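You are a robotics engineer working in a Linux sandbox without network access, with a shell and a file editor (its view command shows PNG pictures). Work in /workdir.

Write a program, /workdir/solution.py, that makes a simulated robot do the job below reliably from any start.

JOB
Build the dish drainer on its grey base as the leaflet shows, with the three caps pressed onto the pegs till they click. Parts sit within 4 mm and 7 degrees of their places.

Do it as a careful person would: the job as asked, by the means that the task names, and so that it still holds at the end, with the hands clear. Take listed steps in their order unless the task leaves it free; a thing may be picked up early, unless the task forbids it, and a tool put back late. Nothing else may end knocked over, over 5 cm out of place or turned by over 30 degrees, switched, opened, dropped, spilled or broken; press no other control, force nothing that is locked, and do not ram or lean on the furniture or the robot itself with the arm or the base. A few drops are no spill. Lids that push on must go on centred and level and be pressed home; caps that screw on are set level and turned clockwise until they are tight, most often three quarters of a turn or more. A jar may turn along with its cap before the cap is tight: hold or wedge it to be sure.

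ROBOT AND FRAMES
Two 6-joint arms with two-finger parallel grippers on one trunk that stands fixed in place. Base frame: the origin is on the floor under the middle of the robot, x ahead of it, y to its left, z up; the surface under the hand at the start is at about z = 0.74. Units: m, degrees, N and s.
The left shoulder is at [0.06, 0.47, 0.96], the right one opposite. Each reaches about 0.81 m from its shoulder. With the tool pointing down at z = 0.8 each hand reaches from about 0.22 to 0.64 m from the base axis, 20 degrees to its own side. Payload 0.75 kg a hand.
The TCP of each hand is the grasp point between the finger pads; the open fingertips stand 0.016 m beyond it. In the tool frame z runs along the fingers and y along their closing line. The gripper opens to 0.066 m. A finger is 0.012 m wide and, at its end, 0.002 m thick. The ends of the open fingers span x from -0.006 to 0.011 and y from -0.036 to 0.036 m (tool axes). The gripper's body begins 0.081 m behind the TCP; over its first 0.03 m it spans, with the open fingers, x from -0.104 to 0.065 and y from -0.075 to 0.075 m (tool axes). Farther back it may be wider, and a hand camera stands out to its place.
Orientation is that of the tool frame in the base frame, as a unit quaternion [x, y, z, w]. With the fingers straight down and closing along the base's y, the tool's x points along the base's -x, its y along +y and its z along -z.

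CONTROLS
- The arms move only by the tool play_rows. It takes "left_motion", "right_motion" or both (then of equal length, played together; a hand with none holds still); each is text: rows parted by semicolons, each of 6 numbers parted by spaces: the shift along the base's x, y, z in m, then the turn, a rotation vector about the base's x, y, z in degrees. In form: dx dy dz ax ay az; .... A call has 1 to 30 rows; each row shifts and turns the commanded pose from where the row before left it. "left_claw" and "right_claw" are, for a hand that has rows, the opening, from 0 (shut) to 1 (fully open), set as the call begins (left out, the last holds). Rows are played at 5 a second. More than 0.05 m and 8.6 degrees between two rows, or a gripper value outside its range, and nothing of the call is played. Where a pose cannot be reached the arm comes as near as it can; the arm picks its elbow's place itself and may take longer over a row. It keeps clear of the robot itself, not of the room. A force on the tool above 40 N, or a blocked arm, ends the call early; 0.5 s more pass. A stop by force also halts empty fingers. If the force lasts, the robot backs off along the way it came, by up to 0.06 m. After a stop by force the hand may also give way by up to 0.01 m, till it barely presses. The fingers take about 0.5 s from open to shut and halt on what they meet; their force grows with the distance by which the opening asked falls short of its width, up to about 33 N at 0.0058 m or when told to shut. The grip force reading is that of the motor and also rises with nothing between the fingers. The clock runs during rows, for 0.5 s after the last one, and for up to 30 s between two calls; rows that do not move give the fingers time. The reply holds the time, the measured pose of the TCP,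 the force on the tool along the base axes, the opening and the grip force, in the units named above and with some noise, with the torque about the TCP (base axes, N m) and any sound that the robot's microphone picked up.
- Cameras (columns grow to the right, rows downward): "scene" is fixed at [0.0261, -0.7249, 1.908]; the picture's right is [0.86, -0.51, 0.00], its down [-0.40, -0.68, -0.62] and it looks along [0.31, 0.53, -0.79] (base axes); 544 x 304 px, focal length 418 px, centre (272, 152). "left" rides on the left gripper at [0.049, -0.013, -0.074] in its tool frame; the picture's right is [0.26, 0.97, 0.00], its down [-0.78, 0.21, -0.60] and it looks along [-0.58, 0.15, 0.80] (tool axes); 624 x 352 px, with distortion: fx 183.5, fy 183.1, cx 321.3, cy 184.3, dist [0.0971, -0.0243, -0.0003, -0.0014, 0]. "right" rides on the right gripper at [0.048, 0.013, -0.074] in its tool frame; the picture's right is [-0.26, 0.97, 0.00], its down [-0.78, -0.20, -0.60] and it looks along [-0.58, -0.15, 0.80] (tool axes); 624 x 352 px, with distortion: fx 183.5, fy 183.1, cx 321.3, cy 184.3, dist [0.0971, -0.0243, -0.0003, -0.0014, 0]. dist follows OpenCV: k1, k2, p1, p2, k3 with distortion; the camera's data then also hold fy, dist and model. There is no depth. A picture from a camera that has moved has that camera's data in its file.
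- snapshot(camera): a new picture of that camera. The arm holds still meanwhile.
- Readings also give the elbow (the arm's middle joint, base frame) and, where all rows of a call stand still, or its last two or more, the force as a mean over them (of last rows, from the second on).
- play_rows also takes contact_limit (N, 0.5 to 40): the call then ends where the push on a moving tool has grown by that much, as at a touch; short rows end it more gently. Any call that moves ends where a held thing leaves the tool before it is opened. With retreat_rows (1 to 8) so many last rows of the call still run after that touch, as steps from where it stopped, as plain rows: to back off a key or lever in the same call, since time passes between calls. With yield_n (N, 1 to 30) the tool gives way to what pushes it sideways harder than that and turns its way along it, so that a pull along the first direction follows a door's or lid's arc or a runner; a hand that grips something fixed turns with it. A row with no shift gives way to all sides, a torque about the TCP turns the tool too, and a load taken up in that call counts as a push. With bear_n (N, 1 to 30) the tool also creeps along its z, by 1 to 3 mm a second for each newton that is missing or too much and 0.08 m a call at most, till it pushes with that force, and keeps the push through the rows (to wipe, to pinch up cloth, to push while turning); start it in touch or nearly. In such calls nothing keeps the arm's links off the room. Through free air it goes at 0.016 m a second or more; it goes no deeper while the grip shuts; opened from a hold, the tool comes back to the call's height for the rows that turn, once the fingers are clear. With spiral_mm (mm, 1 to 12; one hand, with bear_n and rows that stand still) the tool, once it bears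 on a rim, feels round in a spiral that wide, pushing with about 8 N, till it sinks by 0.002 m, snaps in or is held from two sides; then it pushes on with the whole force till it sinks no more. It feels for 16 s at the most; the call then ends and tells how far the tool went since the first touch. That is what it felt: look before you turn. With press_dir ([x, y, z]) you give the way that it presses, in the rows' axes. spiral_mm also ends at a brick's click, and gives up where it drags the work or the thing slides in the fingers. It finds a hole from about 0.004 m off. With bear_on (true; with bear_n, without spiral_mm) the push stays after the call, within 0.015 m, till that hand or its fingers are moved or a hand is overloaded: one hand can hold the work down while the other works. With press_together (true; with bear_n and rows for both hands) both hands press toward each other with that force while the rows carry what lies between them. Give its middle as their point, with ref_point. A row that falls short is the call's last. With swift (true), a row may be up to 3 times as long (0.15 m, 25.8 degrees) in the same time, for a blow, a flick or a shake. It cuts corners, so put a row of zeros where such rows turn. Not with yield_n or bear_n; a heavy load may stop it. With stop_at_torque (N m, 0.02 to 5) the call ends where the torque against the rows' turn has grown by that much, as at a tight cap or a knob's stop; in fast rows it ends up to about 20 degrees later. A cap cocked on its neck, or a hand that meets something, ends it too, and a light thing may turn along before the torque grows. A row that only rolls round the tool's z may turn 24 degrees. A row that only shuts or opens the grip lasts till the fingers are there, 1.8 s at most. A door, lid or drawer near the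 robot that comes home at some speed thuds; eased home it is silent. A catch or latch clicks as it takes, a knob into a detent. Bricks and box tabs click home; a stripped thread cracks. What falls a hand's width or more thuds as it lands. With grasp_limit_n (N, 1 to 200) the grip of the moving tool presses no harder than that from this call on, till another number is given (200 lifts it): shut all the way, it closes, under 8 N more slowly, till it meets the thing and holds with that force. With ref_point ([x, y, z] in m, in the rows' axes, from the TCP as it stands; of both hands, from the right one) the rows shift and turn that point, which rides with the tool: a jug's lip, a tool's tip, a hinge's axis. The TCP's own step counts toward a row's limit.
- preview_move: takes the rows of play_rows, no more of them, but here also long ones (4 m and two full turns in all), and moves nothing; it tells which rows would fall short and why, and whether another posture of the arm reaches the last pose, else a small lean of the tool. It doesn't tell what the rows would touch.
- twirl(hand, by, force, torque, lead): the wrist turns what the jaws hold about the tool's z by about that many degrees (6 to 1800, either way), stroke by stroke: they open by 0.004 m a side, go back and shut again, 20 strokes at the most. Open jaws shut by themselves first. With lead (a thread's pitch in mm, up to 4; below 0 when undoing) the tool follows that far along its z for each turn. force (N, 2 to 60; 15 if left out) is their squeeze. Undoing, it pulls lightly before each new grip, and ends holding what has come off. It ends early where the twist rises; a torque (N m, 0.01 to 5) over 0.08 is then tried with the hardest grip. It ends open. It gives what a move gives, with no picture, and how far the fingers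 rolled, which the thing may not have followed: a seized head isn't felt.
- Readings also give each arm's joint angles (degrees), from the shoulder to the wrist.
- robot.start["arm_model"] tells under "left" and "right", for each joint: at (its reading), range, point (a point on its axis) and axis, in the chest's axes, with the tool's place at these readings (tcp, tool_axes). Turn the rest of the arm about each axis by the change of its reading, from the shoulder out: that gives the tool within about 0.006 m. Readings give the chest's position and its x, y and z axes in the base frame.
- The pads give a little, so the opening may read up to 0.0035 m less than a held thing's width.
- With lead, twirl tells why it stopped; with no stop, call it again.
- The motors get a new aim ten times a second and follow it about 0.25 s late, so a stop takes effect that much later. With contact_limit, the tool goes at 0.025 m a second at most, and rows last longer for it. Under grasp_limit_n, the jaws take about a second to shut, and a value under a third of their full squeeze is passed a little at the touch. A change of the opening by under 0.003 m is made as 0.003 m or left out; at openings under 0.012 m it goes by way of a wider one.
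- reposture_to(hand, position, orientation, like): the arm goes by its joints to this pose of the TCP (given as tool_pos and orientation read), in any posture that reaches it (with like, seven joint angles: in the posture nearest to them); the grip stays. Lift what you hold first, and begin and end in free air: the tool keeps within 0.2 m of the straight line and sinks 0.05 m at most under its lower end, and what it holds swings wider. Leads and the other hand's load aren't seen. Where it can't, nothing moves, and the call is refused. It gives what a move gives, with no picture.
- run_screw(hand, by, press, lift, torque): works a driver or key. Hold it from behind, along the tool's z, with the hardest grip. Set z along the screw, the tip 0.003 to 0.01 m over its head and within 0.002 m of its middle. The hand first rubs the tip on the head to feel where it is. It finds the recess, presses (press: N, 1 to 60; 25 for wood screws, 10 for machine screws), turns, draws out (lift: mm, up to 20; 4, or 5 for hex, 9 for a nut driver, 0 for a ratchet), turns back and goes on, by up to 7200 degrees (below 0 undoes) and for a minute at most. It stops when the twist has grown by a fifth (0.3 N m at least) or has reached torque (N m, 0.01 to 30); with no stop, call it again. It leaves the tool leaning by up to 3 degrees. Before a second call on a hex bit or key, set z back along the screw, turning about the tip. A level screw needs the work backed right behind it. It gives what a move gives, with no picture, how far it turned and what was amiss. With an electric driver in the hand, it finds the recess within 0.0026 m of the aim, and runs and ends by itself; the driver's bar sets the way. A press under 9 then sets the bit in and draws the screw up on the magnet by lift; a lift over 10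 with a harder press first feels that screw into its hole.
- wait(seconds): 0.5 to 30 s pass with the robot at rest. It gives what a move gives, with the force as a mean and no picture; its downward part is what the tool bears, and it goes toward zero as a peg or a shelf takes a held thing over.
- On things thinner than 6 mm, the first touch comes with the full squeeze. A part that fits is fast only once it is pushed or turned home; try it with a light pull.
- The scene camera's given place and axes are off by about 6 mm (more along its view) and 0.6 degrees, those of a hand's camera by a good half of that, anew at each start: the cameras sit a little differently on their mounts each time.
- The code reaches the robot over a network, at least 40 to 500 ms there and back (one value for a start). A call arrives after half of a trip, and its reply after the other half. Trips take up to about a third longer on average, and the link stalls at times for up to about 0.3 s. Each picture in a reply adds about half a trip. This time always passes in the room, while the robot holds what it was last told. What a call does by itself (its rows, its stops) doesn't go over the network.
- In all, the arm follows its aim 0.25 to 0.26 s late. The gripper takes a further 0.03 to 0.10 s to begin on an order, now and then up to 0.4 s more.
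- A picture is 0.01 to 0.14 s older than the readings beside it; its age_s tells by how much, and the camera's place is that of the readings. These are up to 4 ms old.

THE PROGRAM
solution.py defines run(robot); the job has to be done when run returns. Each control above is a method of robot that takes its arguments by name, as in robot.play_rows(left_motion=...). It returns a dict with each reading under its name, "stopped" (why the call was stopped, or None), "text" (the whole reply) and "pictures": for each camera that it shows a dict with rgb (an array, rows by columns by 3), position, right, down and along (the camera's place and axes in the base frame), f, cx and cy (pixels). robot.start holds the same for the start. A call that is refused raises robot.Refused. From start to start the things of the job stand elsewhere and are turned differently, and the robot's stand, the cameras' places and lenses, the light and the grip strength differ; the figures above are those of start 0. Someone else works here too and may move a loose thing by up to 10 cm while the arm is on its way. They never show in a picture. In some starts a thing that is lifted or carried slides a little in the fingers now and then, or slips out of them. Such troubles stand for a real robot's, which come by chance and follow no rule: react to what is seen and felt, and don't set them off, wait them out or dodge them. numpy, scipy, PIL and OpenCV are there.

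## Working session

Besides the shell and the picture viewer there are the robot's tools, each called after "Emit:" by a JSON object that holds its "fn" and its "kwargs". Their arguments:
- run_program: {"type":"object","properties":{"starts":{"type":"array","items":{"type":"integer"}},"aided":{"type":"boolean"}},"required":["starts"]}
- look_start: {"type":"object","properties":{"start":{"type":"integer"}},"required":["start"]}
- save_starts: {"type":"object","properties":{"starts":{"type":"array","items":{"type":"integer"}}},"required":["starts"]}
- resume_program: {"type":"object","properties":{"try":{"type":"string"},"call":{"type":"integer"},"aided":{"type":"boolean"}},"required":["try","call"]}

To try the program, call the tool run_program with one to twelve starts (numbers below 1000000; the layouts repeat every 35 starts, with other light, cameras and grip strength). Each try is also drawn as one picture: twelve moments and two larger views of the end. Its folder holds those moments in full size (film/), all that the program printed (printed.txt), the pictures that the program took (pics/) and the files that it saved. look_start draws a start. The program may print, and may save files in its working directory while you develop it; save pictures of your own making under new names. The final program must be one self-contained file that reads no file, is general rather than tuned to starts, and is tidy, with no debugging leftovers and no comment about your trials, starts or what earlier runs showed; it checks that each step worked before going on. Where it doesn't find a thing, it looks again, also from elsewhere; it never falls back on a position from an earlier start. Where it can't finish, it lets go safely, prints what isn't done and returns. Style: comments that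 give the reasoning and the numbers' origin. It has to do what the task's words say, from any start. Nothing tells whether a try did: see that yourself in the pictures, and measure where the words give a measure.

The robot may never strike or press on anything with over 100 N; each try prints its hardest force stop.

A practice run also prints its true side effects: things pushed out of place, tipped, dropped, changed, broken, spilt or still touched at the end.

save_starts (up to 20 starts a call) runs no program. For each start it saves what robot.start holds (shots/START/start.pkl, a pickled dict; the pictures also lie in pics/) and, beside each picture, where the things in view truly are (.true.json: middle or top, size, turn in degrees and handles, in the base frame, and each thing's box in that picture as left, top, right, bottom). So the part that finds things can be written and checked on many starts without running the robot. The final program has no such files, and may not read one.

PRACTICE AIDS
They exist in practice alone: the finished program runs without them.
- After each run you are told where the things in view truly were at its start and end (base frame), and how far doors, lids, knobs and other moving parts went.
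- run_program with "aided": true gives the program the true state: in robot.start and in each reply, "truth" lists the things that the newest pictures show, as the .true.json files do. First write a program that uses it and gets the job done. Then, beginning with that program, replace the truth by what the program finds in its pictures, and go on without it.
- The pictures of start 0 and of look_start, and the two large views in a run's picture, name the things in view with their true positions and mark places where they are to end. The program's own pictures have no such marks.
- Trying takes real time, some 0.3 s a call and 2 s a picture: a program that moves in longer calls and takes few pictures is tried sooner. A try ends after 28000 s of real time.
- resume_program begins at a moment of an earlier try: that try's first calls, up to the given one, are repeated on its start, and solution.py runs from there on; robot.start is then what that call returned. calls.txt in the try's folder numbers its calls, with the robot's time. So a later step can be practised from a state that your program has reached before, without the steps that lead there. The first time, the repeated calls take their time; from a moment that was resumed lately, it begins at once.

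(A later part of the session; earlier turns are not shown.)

```bash
cd /workdir; cat src/h_find.py src/j_scene.py
```

```text
# ----------------------------------------------------------------------------
# Finding things: the pictures are laid onto a level plane, where a part's
# outline from above is tried at every place and heading.
# ----------------------------------------------------------------------------
CELL = 0.003


class Plane:
    """A grid of cells between two corners."""

    def __init__(self, low, high, cell=CELL):
        self.low, self.cell = np.array(low[:2], float), cell
        self.size = tuple(np.ceil((np.array(high[:2]) - self.low) / cell).astype(int))
        self.xy = self.low + cell * np.stack(np.indices(self.size), -1)

    def lay(self, world, pictures, z, image, hidden=None):
        """The mean of image(picture) at the height z, and whether each cell was seen. Near and steep views count most."""
        points = np.c_[self.xy.reshape(-1, 2), np.full(np.prod(self.size), z)].astype(np.float32)
        total, weights = np.zeros((2, *self.size), np.float32)
        for picture in pictures:
            world.pose_hands(picture)
            C = picture.hand.camera.world()
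            X = apply(inv(C), points)
            uv, inside = picture.project(X)
            uv = uv.reshape(*self.size, 2).astype(np.float32)
            seen = inside.reshape(self.size) & (cv2.remap(picture.free.astype(np.uint8), uv, None, cv2.INTER_NEAREST) > 0)
            if hidden is not None:
                seen &= cv2.remap(hidden[picture], uv / 2, None, cv2.INTER_NEAREST) > X[:, 2].reshape(self.size) - 0.01
            weight = seen * (0.3 * (C[2, 3] - z) / (X * X).sum(1)).reshape(self.size) ** 2
            total += weight * cv2.remap(image(picture), uv, None, cv2.INTER_LINEAR)
            weights += weight
        world.pose_hands()
        return total / (weights + 1e-9), np.minimum(weights / 0.02, 1)

    def at(self, values, points):
        """The values of the cells under these points; 0 outside."""
        cell = np.rint((np.asarray(points)[..., :2] - self.low) / self.cell).astype(int)
        inside = ((cell >= 0) & (cell < self.size)).all(-1)
        return values[tuple(np.moveaxis(np.clip(cell, 0, np.subtract(self.size, 1)), -1, 0))] * inside


def align(world, pictures, plane):
    """A first fit of the arms' errors that needs no model: laid onto the table, all pictures have to show the same
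    patches of pine, of grey and of things at all. They start up to 5 cm apart, so the patches are blurred at first."""
    saved, x, eye = world.save(), np.zeros(len(world.P)), np.eye(len(world.P))
    columns = np.flatnonzero(np.diag(world.P))
    for blur in np.geomspace(0.03, 0.007, 8):
        H, g = np.zeros_like(eye), np.zeros(len(eye))
        for height, image in ((0.014, lambda p: p.like[PINE]), (0.012, lambda p: p.like[GREY]), (0.008, lambda p: 1 - p.bare)):
            z = TABLE_Z + height
            value, seen = np.moveaxis([plane.lay(world, [picture], z, image) for picture in pictures], 1, 0)
            value, seen = (ndimage.gaussian_filter(a, blur / plane.cell, axes=(1, 2)) for a in (value * seen, seen))
            value, weight = value / (seen + 1e-6), seen ** 4 + 1e-9
            mean = np.average(value, 0, weight)
            slope = np.stack([np.average(d, 0, weight) for d in np.gradient(value, plane.cell, axis=(1, 2))], -1)
            used = (np.linalg.norm(slope, axis=-1) > 0.06 / blur) & (np.sort(weight, 0)[-2] > 0.01)
            X, slope, e = np.c_[plane.xy[used], np.full(used.sum(), z)], slope[used], (value - mean)[:, used]
            J = np.zeros((len(pictures), len(X), len(eye)))
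            for rows, picture in zip(J, pictures):
                world.pose_hands(picture)
                ray, T = X - picture.hand.camera.place(), picture.hand.tool.T
                way = np.c_[slope, -(slope * ray[:, :2]).sum(1) / ray[:, 2]] @ T[:3, :3]
                for node, M in picture.hand.sensitivity(picture.angles[picture.hand.name]).items():
                    rows[:, world.block(node)] = np.c_[way, np.cross(apply(inv(T), X), way)] @ M
            # Cells within some four blurs of each other count as one, which is sure to a quarter of a full step.
            weight = weight[:, used] / (1 + (e / 0.15) ** 2) * (plane.cell / (4 * blur) / 0.25) ** 2
            J = J[..., columns]
            J = (J - (J * weight[..., None]).sum(0) / weight.sum(0)[:, None]).reshape(-1, len(columns))
            H[np.ix_(columns, columns)] += J.T @ (J * weight.reshape(-1, 1))
            g[columns] += J.T @ (weight * e).ravel()
        x = np.linalg.solve(eye + world.P @ H, world.P @ (g + H @ x))
        world.shift_from(saved, x)
    world.P = np.linalg.solve(eye + world.P @ H / 4, world.P)
    world.pose_hands()


def outline_from_above(shape, rest):
    """A part lying in the pose 'rest': its own colour's cells round their middle, and that middle."""
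    half = int(np.linalg.norm(shape.high - shape.low) / CELL) + 8
    xy = CELL * (np.stack(np.indices((2 * half + 1,) * 2), -1).reshape(-1, 2) - half)
    hits = []
    for z in (50.0, -50.0):     # from so far off the rays are as good as parallel
        depth, material = shape.cast(apply(inv(rest), z * UP), np.c_[xy, np.full(len(xy), -z)] @ rest[:3, :3])
        hits.append(z * (1 - depth[material == shape.material]))
        cells = (material == shape.material).reshape(2 * half + 1, -1)
    middle = np.rint(np.argwhere(cells).mean(0)).astype(int)
    size = int(np.linalg.norm(np.argwhere(cells) - middle, axis=1).max()) + 7
    cells = np.pad(cells, size)[middle[0]:middle[0] + 2 * size + 1, middle[1]:middle[1] + 2 * size + 1]
    return cells, np.r_[(middle - half) * CELL, (hits[0].mean() + hits[1].mean()) / 2]


def find(world, pictures, kind, plane, rest=shift(0, 0, TABLE_Z), known=None, allowed=1.0, count=4):
    """The best poses of a part that lies like 'rest', with their scores: 1.5 where its colour fills the
    outline and no more, 0.5 in a wide patch of that colour. What known bodies explain counts for nothing."""
    shape = SHAPES[kind]
    cells, middle = outline_from_above(shape, rest)
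    outside = ndimage.distance_transform_edt(~cells)
    ring = (outside > 1.5) & (outside < 5.5)
    template = (cells / cells.sum() - 0.5 * ring / ring.sum()).astype(np.float32)
    hidden = {}
    for picture in pictures:
        depth, material, _ = (a.reshape(-1, (picture.width + 1) // 2) for a in world.render(picture, known))
        explained = np.isin(material, (shape.material, GLOSS))
        if shape.material in (GREY, WALNUT):    # the tray and the holder show only between what stands in them
            explained |= (picture.like[PINE] + picture.like[TEAL])[::2, ::2] > 0.5
        hidden[picture] = np.where(ndimage.binary_dilation(explained), 0, np.minimum(depth, 9)).astype(np.float32)
    like, seen = plane.lay(world, pictures, middle[2], lambda p: p.like[shape.material], hidden)
    evidence = ((2 * soft(like, 0.1, 0.6) - 1) * seen).astype(np.float32)
    radius = len(cells) // 2
    turns = 1 if ring.sum() and np.ptp(np.linalg.norm(np.argwhere(ring) - radius, axis=1)) < 5.5 else int(1.2 * radius)
    best, best_yaw = np.full(plane.size, -9.0), np.zeros(plane.size)
    for yaw in np.arange(turns) * np.pi / turns:
        turned = cv2.warpAffine(template, cv2.getRotationMatrix2D((radius, radius), yaw / DEG, 1), template.shape)
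        score = cv2.filter2D(evidence, -1, turned, borderType=cv2.BORDER_CONSTANT)
        best_yaw[score > best], best = yaw, np.maximum(best, score)
    best = np.where(allowed, best, -9)
    peaks = np.argwhere(best == ndimage.maximum_filter(best, 7))
    peaks = peaks[np.argsort(-best[tuple(peaks.T)])[:count]]
    return [(best[i, j], flat(*plane.xy[i, j], best_yaw[i, j]) @ shift(*-middle[:2]) @ rest) for i, j in peaks]


def best_views(world, pictures, body, count):
    """The pictures that show most of the body."""
    shown = []
    for picture in pictures:
        world.pose_hands(picture)
        C = picture.hand.camera.world()
        X = apply(inv(C) @ body.world(), body.shape.P)
        uv, inside = picture.project(X)
        inside[inside] = picture.free[tuple(uv[inside, ::-1].astype(int).T)]
        shown.append(inside.mean() * (C[2, 3] - TABLE_Z) / (X * X).sum(1).mean())
    world.pose_hands()
    return [pictures[i] for i in np.argsort(shown)[::-1][:count] if shown[i] > 0.3 * max(shown)]


def colour_share(world, pictures, body):
    """Which share of what should show of the body has its colour; each picture that shows it has one vote."""
    seen = [world.support(picture)[body] for picture in pictures]
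    shares = [share for pixels, share in seen if pixels >= 12]
    return np.mean(shares) if shares else 0.0


def hole_contrast(world, pictures, shape, T):
    """How much darker than the wood beside them the pictures are where a rail at T would have its holes."""
    contrasts = []
    for picture in pictures:
        world.pose_hands(picture)
        for hole in shape.holes:
            points = hole + np.array([(0, 0, 0), (-0.012, 0, 0), (0.012, 0, 0)])
            uv, inside = picture.project(apply(inv(picture.hand.camera.world()) @ T, points))
            if inside.all() and picture.free[tuple(uv[:, ::-1].astype(int).T)].all():
                light = ndimage.map_coordinates(picture.light, uv[:, ::-1].T, order=1)
                contrasts.append(np.clip(light[1:].min() - light[0], -0.1, 0.3))
    world.pose_hands()
    return np.sum(contrasts) / (len(contrasts) + 1)


class Clues:
    """Where pictures show a part's colour that no known body explains (1), cannot tell (0) or show another (-1).
    From these a part is found that lies anyhow, as after a fall."""

    def __init__(self, world, pictures, shape):
        self.shape, self.views = shape, []
        alike = (TEAL, GLOSS) if shape.material in (TEAL, GLOSS) else (shape.material,)
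        for picture in pictures:
            depth, material, _ = (a.reshape(-1, (picture.width + 1) // 2) for a in world.render(picture))
            value = 2 * soft(picture.like[shape.material], 0.1, 0.6) - 1
            explained = picture.full_size(ndimage.binary_dilation(np.isin(material, alike))) > 0
            value = (np.where(explained, np.minimum(value, 0), value) * picture.free).astype(np.float32)
            self.views.append((picture, inv(picture.hand.camera.world()), value, np.minimum(depth, 9).astype(np.float32)))
        world.pose_hands()

    def at(self, points, blur=0.0):
        """The mean clue for rows of points. 'blur' (px) lets a colour count from that far off."""
        total = np.zeros(points.shape[:2], np.float32)
        for picture, C, value, depth in self.views:
            X = apply(C, points.reshape(-1, 3))
            uv, inside = picture.project(X)
            uv = uv.reshape(*total.shape, 2).astype(np.float32)
            if blur:
                value = cv2.GaussianBlur(cv2.dilate(value, np.ones((int(blur) | 1,) * 2, np.uint8)), (0, 0), blur / 2)
            shows = cv2.remap(depth, uv / 2, None, cv2.INTER_NEAREST) > X[:, 2].reshape(total.shape) - 0.003
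            total += cv2.remap(value, uv, None, cv2.INTER_LINEAR) * (shows & inside.reshape(total.shape))
        return np.where(points[..., 2] < TABLE_Z - 0.002, -1, total / len(self.views))

    def peaks(self, low, high, count=3):
        """The likeliest places between two corners of the table, up to the drainer's height."""
        plane, heights = Plane(low, high, 0.005), TABLE_Z + np.arange(0.006, 0.13, 0.005)
        clues = np.stack([self.at(np.dstack([plane.xy, np.full(plane.size, z)])) for z in heights], -1)
        clues = ndimage.gaussian_filter(np.maximum(clues, 0), 0.7, mode="nearest")
        peaks = np.argwhere((clues == ndimage.maximum_filter(clues, 9)) & (clues > 0.08))
        peaks = peaks[np.argsort(-clues[tuple(peaks.T)])[:count]]
        return [np.r_[plane.xy[i, j], heights[k]] for i, j, k in peaks]

    def best_pose(self, place):
        """Breeds poses that touch the place till the part's skin lies on its colour in all pictures.
        Returns the best with its mean clue."""
        random, skin = np.random.default_rng(0), self.shape.skin()
        middle = skin.mean(0)
        skin = skin - middle
        size = np.linalg.norm(skin, axis=1).max()
        turns = Rotation.random(3000, random)
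        places = place - turns.apply(skin[random.integers(len(skin), size=len(turns))])
        for step, blur in zip(np.geomspace(0.1 * size + 0.003, 0.0005, 10), (9, 7, 5, 5, 3, 3, 0, 0, 0, 0)):
            score = self.at(places[:, None] + skin @ turns.as_matrix().swapaxes(1, 2), blur).mean(1)
            order = np.argsort(-score)
            best = score[order[0]], pose(turns[order[0]].as_matrix(), places[order[0]]) @ shift(*-middle)
            parents = order[np.arange(600) % 30]
            noise = step * random.normal(size=(2, 600, 3)) * (np.arange(600) >= 30)[:, None]
            levers = np.sqrt((skin ** 2).sum(1).mean() - (skin ** 2).mean(0))
            turns, places = turns[parents] * Rotation.from_rotvec(0.7 * noise[0] / levers), places[parents] + noise[1]
        return best


# ----------------------------------------------------------------------------
# The things of this job, and how they are told in a set of pictures
# ----------------------------------------------------------------------------
AREA = Plane((0.1, -0.85), (0.92, 0.9))     # all that the arms reach, with room for a bar's far end

# Where hoops and pegs stand in their holder; a hoop's holes are narrow, a peg can lean by 3 degrees.
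HOLDER_SLOTS = {"hoop": [flat(0.044 * i, 0.028, 90 * DEG, 0.005) for i in range(-2, 3)],
                "peg": [shift(0.066 * i, -0.065, 0.005) for i in range(-1, 2)]}
IN_HOLE = {"hoop": sigma(0.4, 0.4, 0.3, 1.5, 0.2, 0.4), "peg": sigma(0.4, 0.4, 0.3, 1.5, 1.5, 0)}


STANDS_ON = {"hoop rail": "bearer", "peg rail": "bearer", "hoop": "hoop rail", "peg": "peg rail", "cap": "peg", "cup": "peg rail"}


class Spot:
    """A place for a part: its pose under a parent, how deep it goes in there, and the part that is in it."""

    def __init__(self, kind, T, parent=None, entry=0.0):
        self.kind, self.T, self.parent, self.entry = kind, T, parent, entry
        self.supports, self.body, self.failures = [], None, 0

    def goal(self):
        """A seat follows the parts under it, which have some play in their own seats."""
        if not self.supports or any(seat.body is None for seat in self.supports):
            return self.T if self.parent is None else self.parent.world() @ self.T
        poses = [seat.body.world() @ inv(seat.T) @ self.T for seat in self.supports]
        if len(poses) == 1:
            return poses[0]
        a, b = (apply(T, (apply(inv(self.T), seat.T[:3, 3])[0], 0, 0)) for T, seat in zip(poses, self.supports))
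        return flat(*(a + b)[:2] / 2, np.arctan2(*(b - a)[1::-1]), (self.parent.world() @ self.T)[2, 3])


class Scene(World):
    def __init__(self):
        super().__init__()
        counts = {"tray": 1, "holder": 1, **{kind: len(seats) for kind, seats in STEPS}}
        self.parts = {kind: [self.add(Node(kind, np.eye(4), None, kind), np.zeros(6)) for _ in range(n)]
                      for kind, n in counts.items()}
        self.tray, self.holder = self.parts["tray"][0], self.parts["holder"][0]
        self.rails = self.parts["hoop rail"] + self.parts["peg rail"]
        self.edge, self.table = 0.0, None
        self.seats = {}
        for kind, poses in STEPS:
            self.seats[kind] = [Spot(KINDS[kind], T, self.tray, KINDS[kind].entry) for T in poses]
            for i, seat in enumerate(self.seats[kind]):
                below = self.seats.get(STANDS_ON.get(kind), [])
                seat.supports = below[i:i + 1] if kind == "cap" else below
        self.slots = {kind: [Spot(KINDS[kind], T, self.holder, 0.019) for T in poses] for kind, poses in HOLDER_SLOTS.items()}
        for kind, slots in self.slots.items():
            for slot, body in zip(slots, self.parts[kind]):
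                slot.body, body.T, body.parent = body, slot.T, self.holder

    def missing(self):
        return [body for bodies in self.parts.values() for body in bodies if body not in self.bodies]

    def spots(self, kind):
        """The seats and slots for this sort of part, as far as what carries them is there."""
        return [spot for spot in self.seats.get(kind, []) + self.slots.get(kind, []) if all(seat.body for seat in spot.supports)]

    def spot_of(self, body):
        return next((spot for spot in self.seats.get(body.kind, []) + self.slots.get(body.kind, []) if spot.body is body), None)

    def vacate(self, body):
        if spot := self.spot_of(body):
            spot.body = None

    def lose(self, body):
        """The body is not where it was thought; that place is kept as where to look first."""
        self.forget(body)
        self.vacate(body)
        body.T, body.parent, body.doubts = body.world(), None, 0

    def settle(self, body):
        """Tells from a part's pose whether it is home in a seat or slot, stands on the table or lies astray."""
        X, feet = body.world(), KINDS[body.kind].feet
        self.vacate(body)
        lean = np.cross(X[:3, 2], UP)
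        upright = pose(rot(lean) @ X[:3, :3], X[:3, 3])
        for spot in self.spots(body.kind):
            goal = spot.goal()
            # Of the headings in which the part looks alike it takes the seat's, since other seats follow it.
            turn = max(spot.kind.turns, key=lambda turn: goal[:3, 0] @ (X @ turn)[:3, 0])
            off = np.linalg.norm(apply(X @ turn, feet) - apply(goal, feet), axis=1).max()
            # The task allows 4 mm and 7 degrees; what is seen may be off by a third of that.
            if spot.body is None and off < 0.0028 and X[2, 2] > np.cos(5 * DEG):
                T = shift(0, 0, goal[2, 3] - X[2, 3]) @ (X if body.kind in IN_HOLE else upright) @ turn
                spot.body = body
                return self.put(body, inv(spot.parent.world()) @ T, IN_HOLE.get(body.kind, level(0.7, 0.3)), spot.parent)
        for floor, parent in ((TABLE_Z, None), (TABLE_Z + 0.006, self.tray)):
            if np.abs(apply(X, feet)[:, 2] - floor).max() < 0.0028 and X[2, 2] > np.cos(5 * DEG):
                T = shift(0, 0, floor - X[2, 3]) @ upright
                return self.put(body, T if parent is None else inv(parent.T) @ T, level(1, 0.5), parent)
        return self.put(body, X, sigma(1.5, 1.5, 1.5, 2, 1, 1))

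    def obstacles(self, *without):
        return Obstacles((body.shape, body.world()) for body in self.bodies if body not in without)

    def prior(self, body):
        return IN_HOLE[body.kind] if body.parent is self.holder else level(6, 3)

    def find_edge(self, pictures):
        """The table's near edge runs across, somewhere before the tray: the floor turns to bare top there."""
        bare, seen = AREA.lay(self, pictures, TABLE_Z, lambda picture: picture.bare)
        x, y = AREA.xy[:, 0, 0], AREA.xy[0, :, 1]
        middle = np.abs(y - self.tray.T[1, 3]) < 0.4
        share = (bare * seen)[:, middle].sum(1) / (seen[:, middle].sum(1) + 5)
        rise = np.convolve(share, np.repeat([1, -1], 8), "same") * (x < self.tray.T[0, 3] - 0.1)
        self.edge = x[np.argmax(rise)]

    def bound_table(self):
        """Things are put down only between those that stood there, and not behind the tray, where the leaflet leans."""
        points = np.vstack([apply(body.world(), body.shape.P) for body in self.bodies])
        self.table = np.array([(self.edge, points[:, 1].min()), (self.tray.T[0, 3] + 0.13, points[:, 1].max())])

    def riders(self, body):
        return [one for ones in self.parts.values() for one in ones if one.parent is body]

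    def confirm(self, pictures, body, T, spread):
        """Tries the body near T. Returns how well its edges and its colour agree with the pictures, up to 2."""
        self.put(body, T, spread)
        for rider in self.riders(body):
            self.put(rider, rider.T, IN_HOLE.get(rider.kind, level(1, 0.5)) / 3, body)
        views, group = best_views(self, pictures, body, 3), [body] + self.riders(body)
        shown, fitting = np.array(list(self.fit(views, group, scan=True).values())).T
        fitting, colour = shown @ fitting / (shown.sum() + 1), np.mean([colour_share(self, views, one) for one in group])
        log("confirm %s %s: %.0f %.2f colour %.2f" % (body.kind, body.place().round(3), shown.sum(), fitting, colour))  #dev
        return (fitting + colour) * (fitting > 0.3 and colour > 0.6)

    def take_best(self, pictures, body, tries, least=1.25):
        """Confirms the tries in turn till one is beyond doubt, and keeps the best."""
        before = self.save()
        best = (least, before)
        for arguments in tries:
            quality = self.confirm(pictures, body, *arguments)
            if quality > best[0]:
                best = (quality, self.save())
            self.restore(before)
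            if quality > 1.65:
                break
        self.restore(best[1])
        return body in self.bodies

    def find_standing(self, pictures, body):
        on_table = AREA.xy[..., 0] > self.edge
        found = [T for score, T in find(self, pictures, body.kind, AREA, allowed=on_table) if score > 0.6]
        if not self.riders(body):
            return self.take_best(pictures, body, [(T, level(6, 3)) for T in found])
        turned = [T @ flat(0, 0, turn) for T in found[:2] for turn in np.array((0, np.pi)) + np.pi * (T[:2, 0] @ body.T[:2, 0] < 0)]
        return self.take_best(pictures, body, [(T, level(8, 4)) for T in turned])

    def find_part(self, pictures, body):
        """One that was lost over a seat may have fallen into it."""
        seats = [spot.goal() for spot in self.spots(body.kind) if spot.body is None and spot.parent in self.bodies]
        tries = [(shift(0, 0, 0.003) @ T, sigma(3, 3, 4, 3, 3, 2)) for T in seats if np.linalg.norm(T[:2, 3] - body.T[:2, 3]) < 0.04]
        if self.take_best(pictures, body, tries, 1.55) or body.kind not in HOLDER_SLOTS and self.find_standing(pictures, body):
            return True
        return False

    def sort_rails(self, pictures, rails):
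        """The rails differ by their holes alone, which also tell the peg rail's ends apart."""
        poses = [[rail.T, rail.T @ flat(0, 0, np.pi)] for rail in rails]
        views = [best_views(self, pictures, rail, 3) for rail in rails]
        contrast = np.array([[[hole_contrast(self, seen, SHAPES[rail.kind], T) for T in both] for seen, both in zip(views, poses)]
                             for rail in rails])
        log("holes", str(contrast[-2:].astype(float).round(2).tolist()))  #dev
        for i, j in zip(*linear_sum_assignment(-contrast.max(2))):
            self.put(rails[i], poses[j][contrast[i, j].argmax()], level(2, 1))
            rails[i].shape = SHAPES[rails[i].kind]

    def find_parts(self, pictures):
        """Large things first: each makes the cameras' places surer and explains its colour away for the next."""
        if self.tray not in self.bodies and not self.find_standing(pictures, self.tray):
            return []
        if not self.edge:
            self.find_edge(pictures)
        if self.holder not in self.bodies:
            self.find_standing(pictures, self.holder)
        wanted = [body for body in self.rails + [one for kind in ("bearer", "hoop", "peg", "cup", "cap") for one in self.parts[kind]]
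                  if body not in self.bodies and body.parent is None]
        rails = [body for body in wanted if body in self.rails]
        for rail in rails:
            rail.shape = SHAPES["rail"]
        for body in wanted:
            self.find_part(pictures, body)
        if rails and all(rail in self.bodies for rail in rails):
            self.sort_rails(pictures, rails)
        else:
            for rail in rails:
                self.forget(rail)
        return [body for body in wanted if body in self.bodies]
```

```bash
cd /workdir; cat src/i_plan.py src/k_moves.py
```

```text
# ----------------------------------------------------------------------------
# Planning: which hand takes a part how. Costs are squares of how far a hold
# is from an easy one, each in the measure at which it begins to matter.
# ----------------------------------------------------------------------------
class Kind:
    """How a sort of part is handled. 'turns' is in how many headings it looks alike, 'entry' how deep it goes
    into its seat, and 'care' how much more than a pick its seating needs an arm that is not stretched."""

    def __init__(self, name, width, turns, entry, care, span, grasps):
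        self.name, self.shape, self.width, self.entry, self.care = name, SHAPES[name], width * MM, entry * MM, care
        self.feet = np.array([(-span / 2, 0, 0), (span / 2, 0, 0)]) * MM
        self.turns = np.array([flat(0, 0, 2 * np.pi * i / turns) for i in range(turns)])
        self.grasps, self.cost = (np.array(column) for column in zip(*grasps))


def bar_grasps(offsets, yaws=(0,)):
    """Across the bar with the tips 4 mm over its underside. Far off its middle its weight would turn it."""
    return [(flat(0, 0, yaw * DEG) @ pose(pointing(0, tilt), (x * MM, 0, 0.0228)), (x / 42) ** 2 + (tilt < 5) * 0.4)
            for yaw in yaws for x in offsets for tilt in (-15, 0, 12, 22, 31, 39)]


KINDS = {kind.name: kind for kind in (
    Kind("bearer", 20, 2, 9, 1, 190, bar_grasps((-55, -40, -20, 0, 20, 40))),
    Kind("hoop rail", 22, 2, 15, 1, 240, bar_grasps((-65, -45, -25, 0, 25, 45))),
    Kind("peg rail", 22, 1, 15, 1, 240, bar_grasps((-65, -45, -25, 0, 25, 45), (0, 180))),
    # The sleeve is round, so the hand may roll about it. The camera needs some tilt to see the near foot.
    Kind("hoop", 13, 2, 17, 2, 76, [(pose(pointing(0, tilt, roll), (0, 0, 0.0925)), ((tilt - 15) / 25) ** 2)
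                                for tilt in (-12, 0, 12, 22, 32) for roll in range(-36, 37, 9)]),
    # A low grip leaves the foot less lever against the pads; from a steep one the foot is hidden.
    Kind("peg", 14, 24, 17, 2, 0, [(pose(pointing(0, tilt), (0, 0, z * MM)), ((tilt - 28) / 15) ** 2 + (z - 66) / 50)
                                for tilt in (12, 20, 28, 35, 42) for z in (66, 86)]),
    # A cap is lower than the fingertips are long, so it is taken by their last 13 mm.
    Kind("cap", 18, 24, 12, 1, 0, [(pose(pointing(0, tilt), (0, 0, 0.0085)) @ shift(-0.0034, 0, -0.011), ((tilt - 18) / 25) ** 2)
                                for tilt in (0, 11, 20, 28, 36)]),
    Kind("cup", 54, 24, 15, 1, 0, [(pose(pointing(0, tilt), (0, 0, 0.076)), ((tilt - 12) / 30) ** 2) for tilt in (0, 12, 22, 31, 39)]))}

# The leaflet's steps in their order, with the seats in the tray's frame: bearers on its floor, rails 15 mm deep
# in their notches, hoops and pegs down in their holes, caps 12 mm over the pegs' tips, the cup on its pin.
STEPS = (("bearer", [flat(x, 0, 90 * DEG, 0.006) for x in (-0.12, 0.12)]),
         ("hoop rail", [shift(0, y, 0.017) for y in (-0.076, 0)]),
         ("peg rail", [shift(0, 0.076, 0.017)]),
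         ("hoop", [flat(0.048 * i, -0.038, 90 * DEG, 0.028) for i in range(-2, 3)]),
         ("peg", [shift(x, 0.076, 0.028) for x in (-0.096, -0.036, 0.024)]),
         ("cap", [shift(x, 0.076, 0.126) for x in (-0.096, -0.036, 0.024)]),
         ("cup", [shift(0.108, 0.076, 0.045)]))


def beyond(value, limit, measure):
    return (np.maximum(value - limit, 0) / measure) ** 2


def strain(hand, T, care=1.0, lenient=False):
    """The cost of tool poses; infinite out of reach, near a joint's end or near the straight wrist."""
    _, shoulder, _, roll, bend, spin = np.moveaxis(inverse(hand, T), -1, 0) / DEG
    wrist = wrist_of(hand, T)
    reach = np.maximum(np.linalg.norm(wrist, axis=-1), np.linalg.norm(wrist + 0.025 * UP, axis=-1))
    lean = np.arccos(np.clip(-T[..., 2, 2], -1, 1)) / DEG
    cost = (care * beyond(reach, 0.5, 0.045) + beyond(-reach, -0.3, 0.07) + beyond(-bend, -45, 15) + (roll / 50) ** 2
            + beyond(np.abs(spin), 90, 40) + (lean / 32) ** 2)
    possible = ((reach < REACH + 0.004 + 0.008 * lenient) & (reach > 0.17) & (shoulder < 66 + 2 * lenient)
                & (bend > 18 - 5 * lenient) & (bend < 118 + 4 * lenient) & (np.abs(roll) < 80 + 6 * lenient) & (np.abs(spin) < 155 + 10 * lenient))
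    return np.where(possible, cost, np.inf)


class Obstacles:
    """Bodies, given as shapes with their poses, together with the table and the robot's own stand."""

    def __init__(self, bodies):
        self.bodies = [(shape, T) for shape, T in bodies]
        self.balls = np.vstack([np.c_[apply(T, shape.bulk[:, :3]), shape.bulk[:, 3]] for shape, T in self.bodies] or np.zeros((1, 4)))

    def clearance(self, poses, gap, load=None):
        """How near the hand comes to anything in these poses. 'load' is the hull of what it carries."""
        hulls = fingers(round(gap / MM)) + PALM + ([] if load is None else [load])
        planes, firsts = np.vstack([h.planes for h in hulls]), np.cumsum([0] + [len(h.planes) for h in hulls[:-1]])
        least, poses = 0.05, np.array(poses)
        for T in poses:
            balls = self.balls[np.linalg.norm(self.balls[:, :3] - T[:3, 3] + 0.06 * T[:3, 2], axis=1) < 0.22]
            if len(balls):
                outside = np.maximum.reduceat(apply(inv(T), balls[:, :3]) @ planes[:, :3].T + planes[:, 3], firsts, axis=1)
                least = min(least, (outside.min(1) - balls[:, 3]).min())
        # Corners against faces. Heights are known better than places, hence the 4 mm to their credit.
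        corners = np.vstack([apply(T, np.vstack([h.corners for h in hulls])) for T in poses])
        least = min(least, corners[:, 2].min() - TABLE_Z + 0.004)
        for shape, T in self.bodies:
            local = apply(inv(T), corners[corners[:, 2] < T[2, 3] + 0.06])
            for low, high, _ in shape.boxes if len(local) else ():
                least = min(least, np.maximum(low - local, local - high).max(1).min() + 0.004)
        # The stand reaches to x = 0.17 under z = 0.85, and each arm's foot is about 0.1 m in radius.
        feet = np.hypot(corners[:, 0] - SHOULDER["left"][0], np.abs(corners[:, 1]) - SHOULDER["left"][1])
        return min(least, np.maximum(corners[:, 0] - 0.16, corners[:, 2] - 0.85).min(), feet.min() - 0.11)


def pull_in(hand, T):
    """T, drawn level toward the shoulder as far as it is out of reach."""
    w = wrist_of(hand, T)
    over = np.hypot(*w[:2]) - np.sqrt(max((REACH + 0.004) ** 2 - w[2] ** 2, 0.01))
    return shift(*-unit(w[:2]) * max(over, 0)) @ T


def backed_off(hand, T, way):
    """The empty hand leaves a hold along its fingers for 25 mm, then upward."""
    return pull_in(hand, shift(0, 0, max(way - 0.025, 0)) @ T @ shift(0, 0, -min(way, 0.025)))


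def load_hull(shape, in_tool):
    box = np.array(list(itertools.product(*zip(np.maximum(shape.low, (-1, -1, 0)), np.minimum(shape.high, (1, 1, 0.11))))))
    return Hull(apply(in_tool, box) / MM)


class Site:
    """A pose of a part, and the cost of holding it there by hand, turn and grasp. Room is checked on demand."""

    def __init__(self, kind, X, obstacles=None, care=1.0, extra=0.0, grasps=None, margin=0.0015):
        self.kind, self.X, self.obstacles, self.margin = kind, X, obstacles, margin
        self.grasps = kind.grasps if grasps is None else grasps
        self.holds = X @ kind.turns[:, None] @ self.grasps
        self.cost = np.array([strain(hand, self.holds, care, margin < 0) for hand in HANDS]) + extra
        self.checked = np.isinf(self.cost)

    def check(self, h, turn, grasp):
        if self.checked[h, turn, grasp]:
            return True
        hand, T, kind = HANDS[h], self.holds[turn, grasp], self.kind
        room = self.obstacles.clearance([backed_off(hand, T, way) for way in (0, 0.012, 0.025, 0.05, 0.09)], kind.width + 0.008)
        if room > self.margin:
            lifted = [pull_in(hand, shift(0, 0, up) @ T) for up in (0.012, 0.03, 0.055, 0.085, 0.12)]
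            room = min(room, self.obstacles.clearance(lifted, kind.width))
        if room > self.margin and np.linalg.norm(lifted[-1][:2, 3] - T[:2, 3]) > 0.003:
            room = min(room, self.obstacles.clearance(lifted[1:], kind.width, load_hull(kind.shape, inv(self.grasps[grasp]))) + 0.002)
        self.cost[h, turn, grasp] += beyond(-room, -0.008, 0.003) if room > self.margin else np.inf
        self.checked[h, turn, grasp] = True
        return False

    def best_turn(self, h):
        """For the first grasp; None if there is no room or reach in any."""
        while not self.check(h, self.cost[h, :, 0].argmin(), 0):
            pass
        return self.kind.turns[self.cost[h, :, 0].argmin()] if np.isfinite(self.cost[h].min()) else None


def rough_costs(start, end):
    return start.cost.min(1) + end.cost.min(1) + start.kind.cost


def best_carry(start, end, limit=np.inf):
    """The cheapest way to carry a part between two sites: (cost, hand, grasp in the part's frame), or None."""
    while True:
        total = rough_costs(start, end)
        h, grasp = np.unravel_index(total.argmin(), total.shape)
        if total[h, grasp] >= limit:
            return None
        turns = [site.cost[h, :, grasp].argmin() for site in (start, end)]
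        if all(site.check(h, turn, grasp) for site, turn in zip((start, end), turns)):
            return total[h, grasp], HANDS[h], start.kind.turns[turns[0]] @ start.grasps[grasp]


# ----------------------------------------------------------------------------
# Choosing the next move
# ----------------------------------------------------------------------------
RELAY = 5.0     # the cost of putting a part down for the other hand or for another grasp; twice that into a hole


def footprint(shape, T):
    """Points over the part's ground plan, 15 mm apart at most."""
    axes = [np.linspace(a, b, 2 + int((b - a) / 0.015)) for a, b in zip(shape.low[:2], shape.high[:2])]
    return apply(T, [(x, y, 0) for x in axes[0] for y in axes[1]])


def distance_to(shape, T, points):
    """How far the points lie outside the part's ground plan."""
    local = apply(inv(T), points)[..., :2]
    return np.linalg.norm(np.maximum(np.maximum(shape.low[:2] - local, local - shape.high[:2]), 0), axis=-1)


def free_spots(scene, body, keep_clear=()):
    """Places on the table with room for the fingers; for a bearer also the tray's floor between the pockets."""
    kind, (low, high) = KINDS[body.kind], scene.table
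    long = kind.shape.high[0] > 0.05
    grid = Plane(low, high, 0.03 if long else 0.02).xy.reshape(-1, 2)
    taken = [(other.shape, other.world()) for other in scene.bodies if other is not body and other.parent is None]
    spots = []
    for yaw in np.array((0, 30, 60, 90, 120, 150) if long else (0,)) * DEG:
        points = footprint(kind.shape, flat(0, 0, yaw)) + np.c_[grid, np.zeros(len(grid))][:, None]
        margin = -0.03 if long else 0.012       # a bar's end may stand over the edge
        free = ((points[..., :2] > low + (margin, 0)) & (points[..., :2] < high)).all((1, 2)) & (grid[:, 0] > low[0] + 0.025)
        for shape, T in taken + list(keep_clear):
            free[free] = distance_to(shape, T, points[free]).min(1, initial=1) > 0.02
        spots += [Spot(kind, flat(x, y, yaw, TABLE_Z)) for x, y in grid[free]]
    if body.kind == "bearer" and not keep_clear:
        spots += [Spot(kind, flat(x, y, 90 * DEG, 0.006), scene.tray) for x in np.linspace(-0.07, 0.07, 8) for y in (0,)]
    return spots


def stops(scene, body):
    """Where a part can be left for a while. A cap would stay on a peg for good."""
    holes = [] if body.kind in ("cap", "cup") else [spot for spot in scene.spots(body.kind) if spot.body is None]
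    return holes + ([] if body.kind in HOLDER_SLOTS else free_spots(scene, body))


def site_of(scene, body, spot=None, rough=False):
    """Where the body is, or would be in the spot. After failures there, chance picks among the better grasps."""
    kind, place = KINDS[body.kind], body if spot is None else spot
    site = Site(kind, body.world() if spot is None else spot.goal(), None if rough else scene.obstacles(body),
                kind.care if spot is not None and spot.entry else 1.0)
    if place.failures:
        site.cost += place.failures * (1 + 3 * np.random.default_rng(place.failures).random((2, 1, site.cost.shape[2])))
    return site


def best_route(scene, bodies, seat):
    """The cheapest way of one of these parts into the seat, straight or by way of another spot.
    Returns the part and the legs, each as hand, grasp and spot."""
    kind, best = seat.kind, (np.inf, None, [])
    starts = {body: site_of(scene, body) for body in bodies}
    ends = {body: site_of(scene, body, seat) for body in bodies}
    for body in sorted(bodies, key=lambda body: rough_costs(starts[body], ends[body]).min()):
        # A part taken from another seat leaves that to be filled again.
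        extra = 3 * RELAY * (scene.spot_of(body) in scene.seats[kind.name])
        carry = best_carry(starts[body], ends[body], best[0] - extra)
        if carry:
            best = (carry[0] + extra, body, [(*carry[1:], seat)])
    relays = []
    for body in bodies:
        if scene.spot_of(body) not in scene.seats[kind.name] and best[0] > RELAY + starts[body].cost.min() + ends[body].cost.min():
            for spot in [spot for spot in stops(scene, body) if spot is not seat]:
                site, extra = site_of(scene, body, spot, rough=True), RELAY * (2 if spot.entry else 1)
                relays.append((extra + rough_costs(starts[body], site).min() + rough_costs(site, ends[body]).min(), extra, body, spot, site))
    for least, extra, body, spot, site in sorted(relays, key=lambda relay: relay[0]):
        if least >= best[0] - 0.5:
            break
        site.obstacles = starts[body].obstacles
        first = best_carry(starts[body], site, best[0] - extra - rough_costs(site, ends[body]).min())
        second = first and best_carry(site, ends[body], best[0] - extra - first[0])
        if second:
            best = (extra + first[0] + second[0], body, [(*first[1:], spot), (*second[1:], seat)])
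    log("route %s %.1f" % (kind.name, best[0]))  #dev
    return best


def next_route(scene, name):
    """The hardest seat comes first, while the hand has most room and the others can serve as relays."""
    seats, parts = scene.seats[name], scene.parts[name]
    loose = [body for body in parts if scene.spot_of(body) not in seats]
    starts = [site_of(scene, body, rough=True) for body in loose]

    def hardness(seat):
        end = Site(seat.kind, seat.goal(), care=seat.kind.care)
        return min(min(rough_costs(start, end).min() for start in starts), 50) + end.cost.min()

    order = sorted(seats, key=hardness, reverse=True)
    for i, seat in enumerate(order):
        if seat.body is None:
            easier = [other.body for other in order[i + 1:] if other.body is not None and name != "cap"]
            _, body, legs = best_route(scene, loose + easier, seat)
            if legs:
                return body, legs
    return None, []


def build_cost(scene, starts, T):
    """Roughly what the whole job costs with the tray at T."""
    total = 0.0
    for name, seats in STEPS:
        kind = KINDS[name]
        ends = [Site(kind, T @ seat, care=kind.care) for seat in seats]
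        direct = np.array([[rough_costs(start, end).min() for end in ends] for start in starts[name]])
        alone = [np.array([(site.cost.min(1) + kind.cost).min() for site in sites]) for sites in (starts[name], ends)]
        relayed = alone[0][:, None] + alone[1] + RELAY * (3.5 if name in HOLDER_SLOTS else 1.8)
        cost = np.minimum(np.minimum(direct, relayed), 150)
        total += cost[linear_sum_assignment(cost)].sum()
    return total


def swept(scene, way):
    """The tray's poses along a straight way."""
    return [(scene.tray.shape, shift(*way * s) @ scene.tray.T) for s in np.linspace(0, 1, 2 + int(np.linalg.norm(way) / 0.02))[1:]]


def in_the_way(scene, way):
    """The things that the tray would come within 12 mm of, unless it is that near them already and stays so."""
    things = []
    for body in scene.bodies:
        if body.parent is None and body is not scene.tray:
            points = footprint(body.shape, body.T)
            now = distance_to(scene.tray.shape, scene.tray.T, points).min()
            if min(distance_to(shape, T, points).min() for shape, T in swept(scene, way)) < min(now - 0.001, 0.012):
                things.append(body)
    return things


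def best_tow(scene, way):
    """The tray follows straight if its rim is pulled where the way from its middle crosses it, but for
    the corners and the pockets. Returns cost, hand and grasp."""
    tray, half = scene.tray, scene.tray.shape.high[:2] - 0.0015
    ahead = way[:2] @ tray.T[:2, :2]
    point = ahead / np.abs(ahead / half).max()
    on_end = abs(point[0]) / half[0] > abs(point[1]) / half[1]
    point[int(on_end)] = np.clip(point[int(on_end)], -0.08, 0.08)
    grasps = np.array([pose(pointing(90 * on_end + yaw, tilt), (*point, 0.027)) for yaw in (0, 180) for tilt in (0, 10, 20, 30, 38)])
    obstacles, best = scene.obstacles(tray, *in_the_way(scene, way)), (np.inf, None, None)
    for hand in HANDS:
        for G, cost in zip(grasps, sum(strain(hand, T @ grasps) for T in (tray.T, shift(*way) @ tray.T))):
            poses = [shift(*way * s) @ tray.T @ G for s in (0, 0.33, 0.67, 1)]
            if cost < best[0] and obstacles.clearance(poses + [backed_off(hand, poses[i], 0.05) for i in (0, 3)], 0.02) > 0.004:
                best = (cost, hand, G)
    return best


def plan_tray(scene):
    """Both arms are short for this table. Returns how far the tray is best pulled, and whether the drainer
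    is best built in it turned round: the tray's ends are alike, but the leaflet has the peg rail at the back."""
    tray = scene.tray
    starts = {name: [site_of(scene, body, rough=True) for body in scene.parts[name]] for name in KINDS}
    room = footprint(tray.shape, tray.T)[:, 0].min() - scene.edge
    options = []
    for dx, dy in itertools.product(np.unique(np.linspace(0, max(room, 0), 5).tolist() + [room + 0.02]), np.linspace(-0.1, 0.1, 9)):
        way = np.array([-dx, dy, 0])
        things = in_the_way(scene, way)
        if scene.holder not in things:
            effort = 4 * way.any() + 30 * np.linalg.norm(way) + 8 * (dx > room + 0.001) + 2 * RELAY * len(things)
            for turn in (0, np.pi):
                T = shift(*way) @ tray.T @ flat(0, 0, turn)
                options.append((effort + build_cost(scene, starts, T) + 20 * (T[0, 1] < -0.5), way, turn))
    best = (np.inf, np.zeros(3), 0)
    for cost, way, turn in sorted(options, key=lambda option: option[0]):
        if cost < best[0] and way.any():
            cost += best_tow(scene, way)[0] / 2
        if cost < best[0]:
            best = (cost, way, turn)
    log("tray plan %.0f" % best[0], best[1].round(3), best[2], "room %.3f" % room)  #dev
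    return best[1:]


def best_aside(scene, body, way):
    """A leg that takes the body out of the tray's way, to where its seats are within reach."""
    kind, start = KINDS[body.kind], site_of(scene, body)
    ends = [Site(kind, shift(*way) @ seat.goal(), care=kind.care) for seat in scene.seats[body.kind]]
    sites = [(site_of(scene, body, spot, rough=True), spot) for spot in free_spots(scene, body, swept(scene, way))]
    onward = [min(min(rough_costs(site, end).min() for end in ends), 30) for site, _ in sites]
    best = (np.inf, None)
    for i in np.argsort([rough_costs(start, site).min() + more for (site, _), more in zip(sites, onward)]):
        site, spot = sites[i]
        site.obstacles = start.obstacles
        carry = best_carry(start, site, best[0] - onward[i] - 0.5)
        if carry:
            best = (carry[0] + onward[i], (*carry[1:], spot))
    return best[1]


def best_stop(scene, hand, body):
    """Where a part that is still held after some trouble goes best: into a seat, else somewhere to be taken anew."""
    seats = [seat for seat in scene.seats[body.kind] if seat.body is None and seat in scene.spots(body.kind)]
    h, obstacles, best = HANDS.index(hand), scene.obstacles(body), (np.inf, None)
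    options = []
    for spot in seats + [spot for spot in stops(scene, body) if spot not in seats]:
        extra = (spot not in seats) * RELAY + 2 * RELAY * spot.failures + 5 * np.linalg.norm(spot.goal()[:3, 3] - body.place())
        options.append((Site(spot.kind, spot.goal(), obstacles, spot.kind.care, extra, inv(body.T)[None]), spot))
    for site, spot in sorted(options, key=lambda option: option[0].cost[h].min()):
        if site.cost[h].min() < best[0] and site.best_turn(h) is not None:
            best = min(best, (site.cost[h].min(), spot), key=lambda option: option[0])
    return best[1]
```

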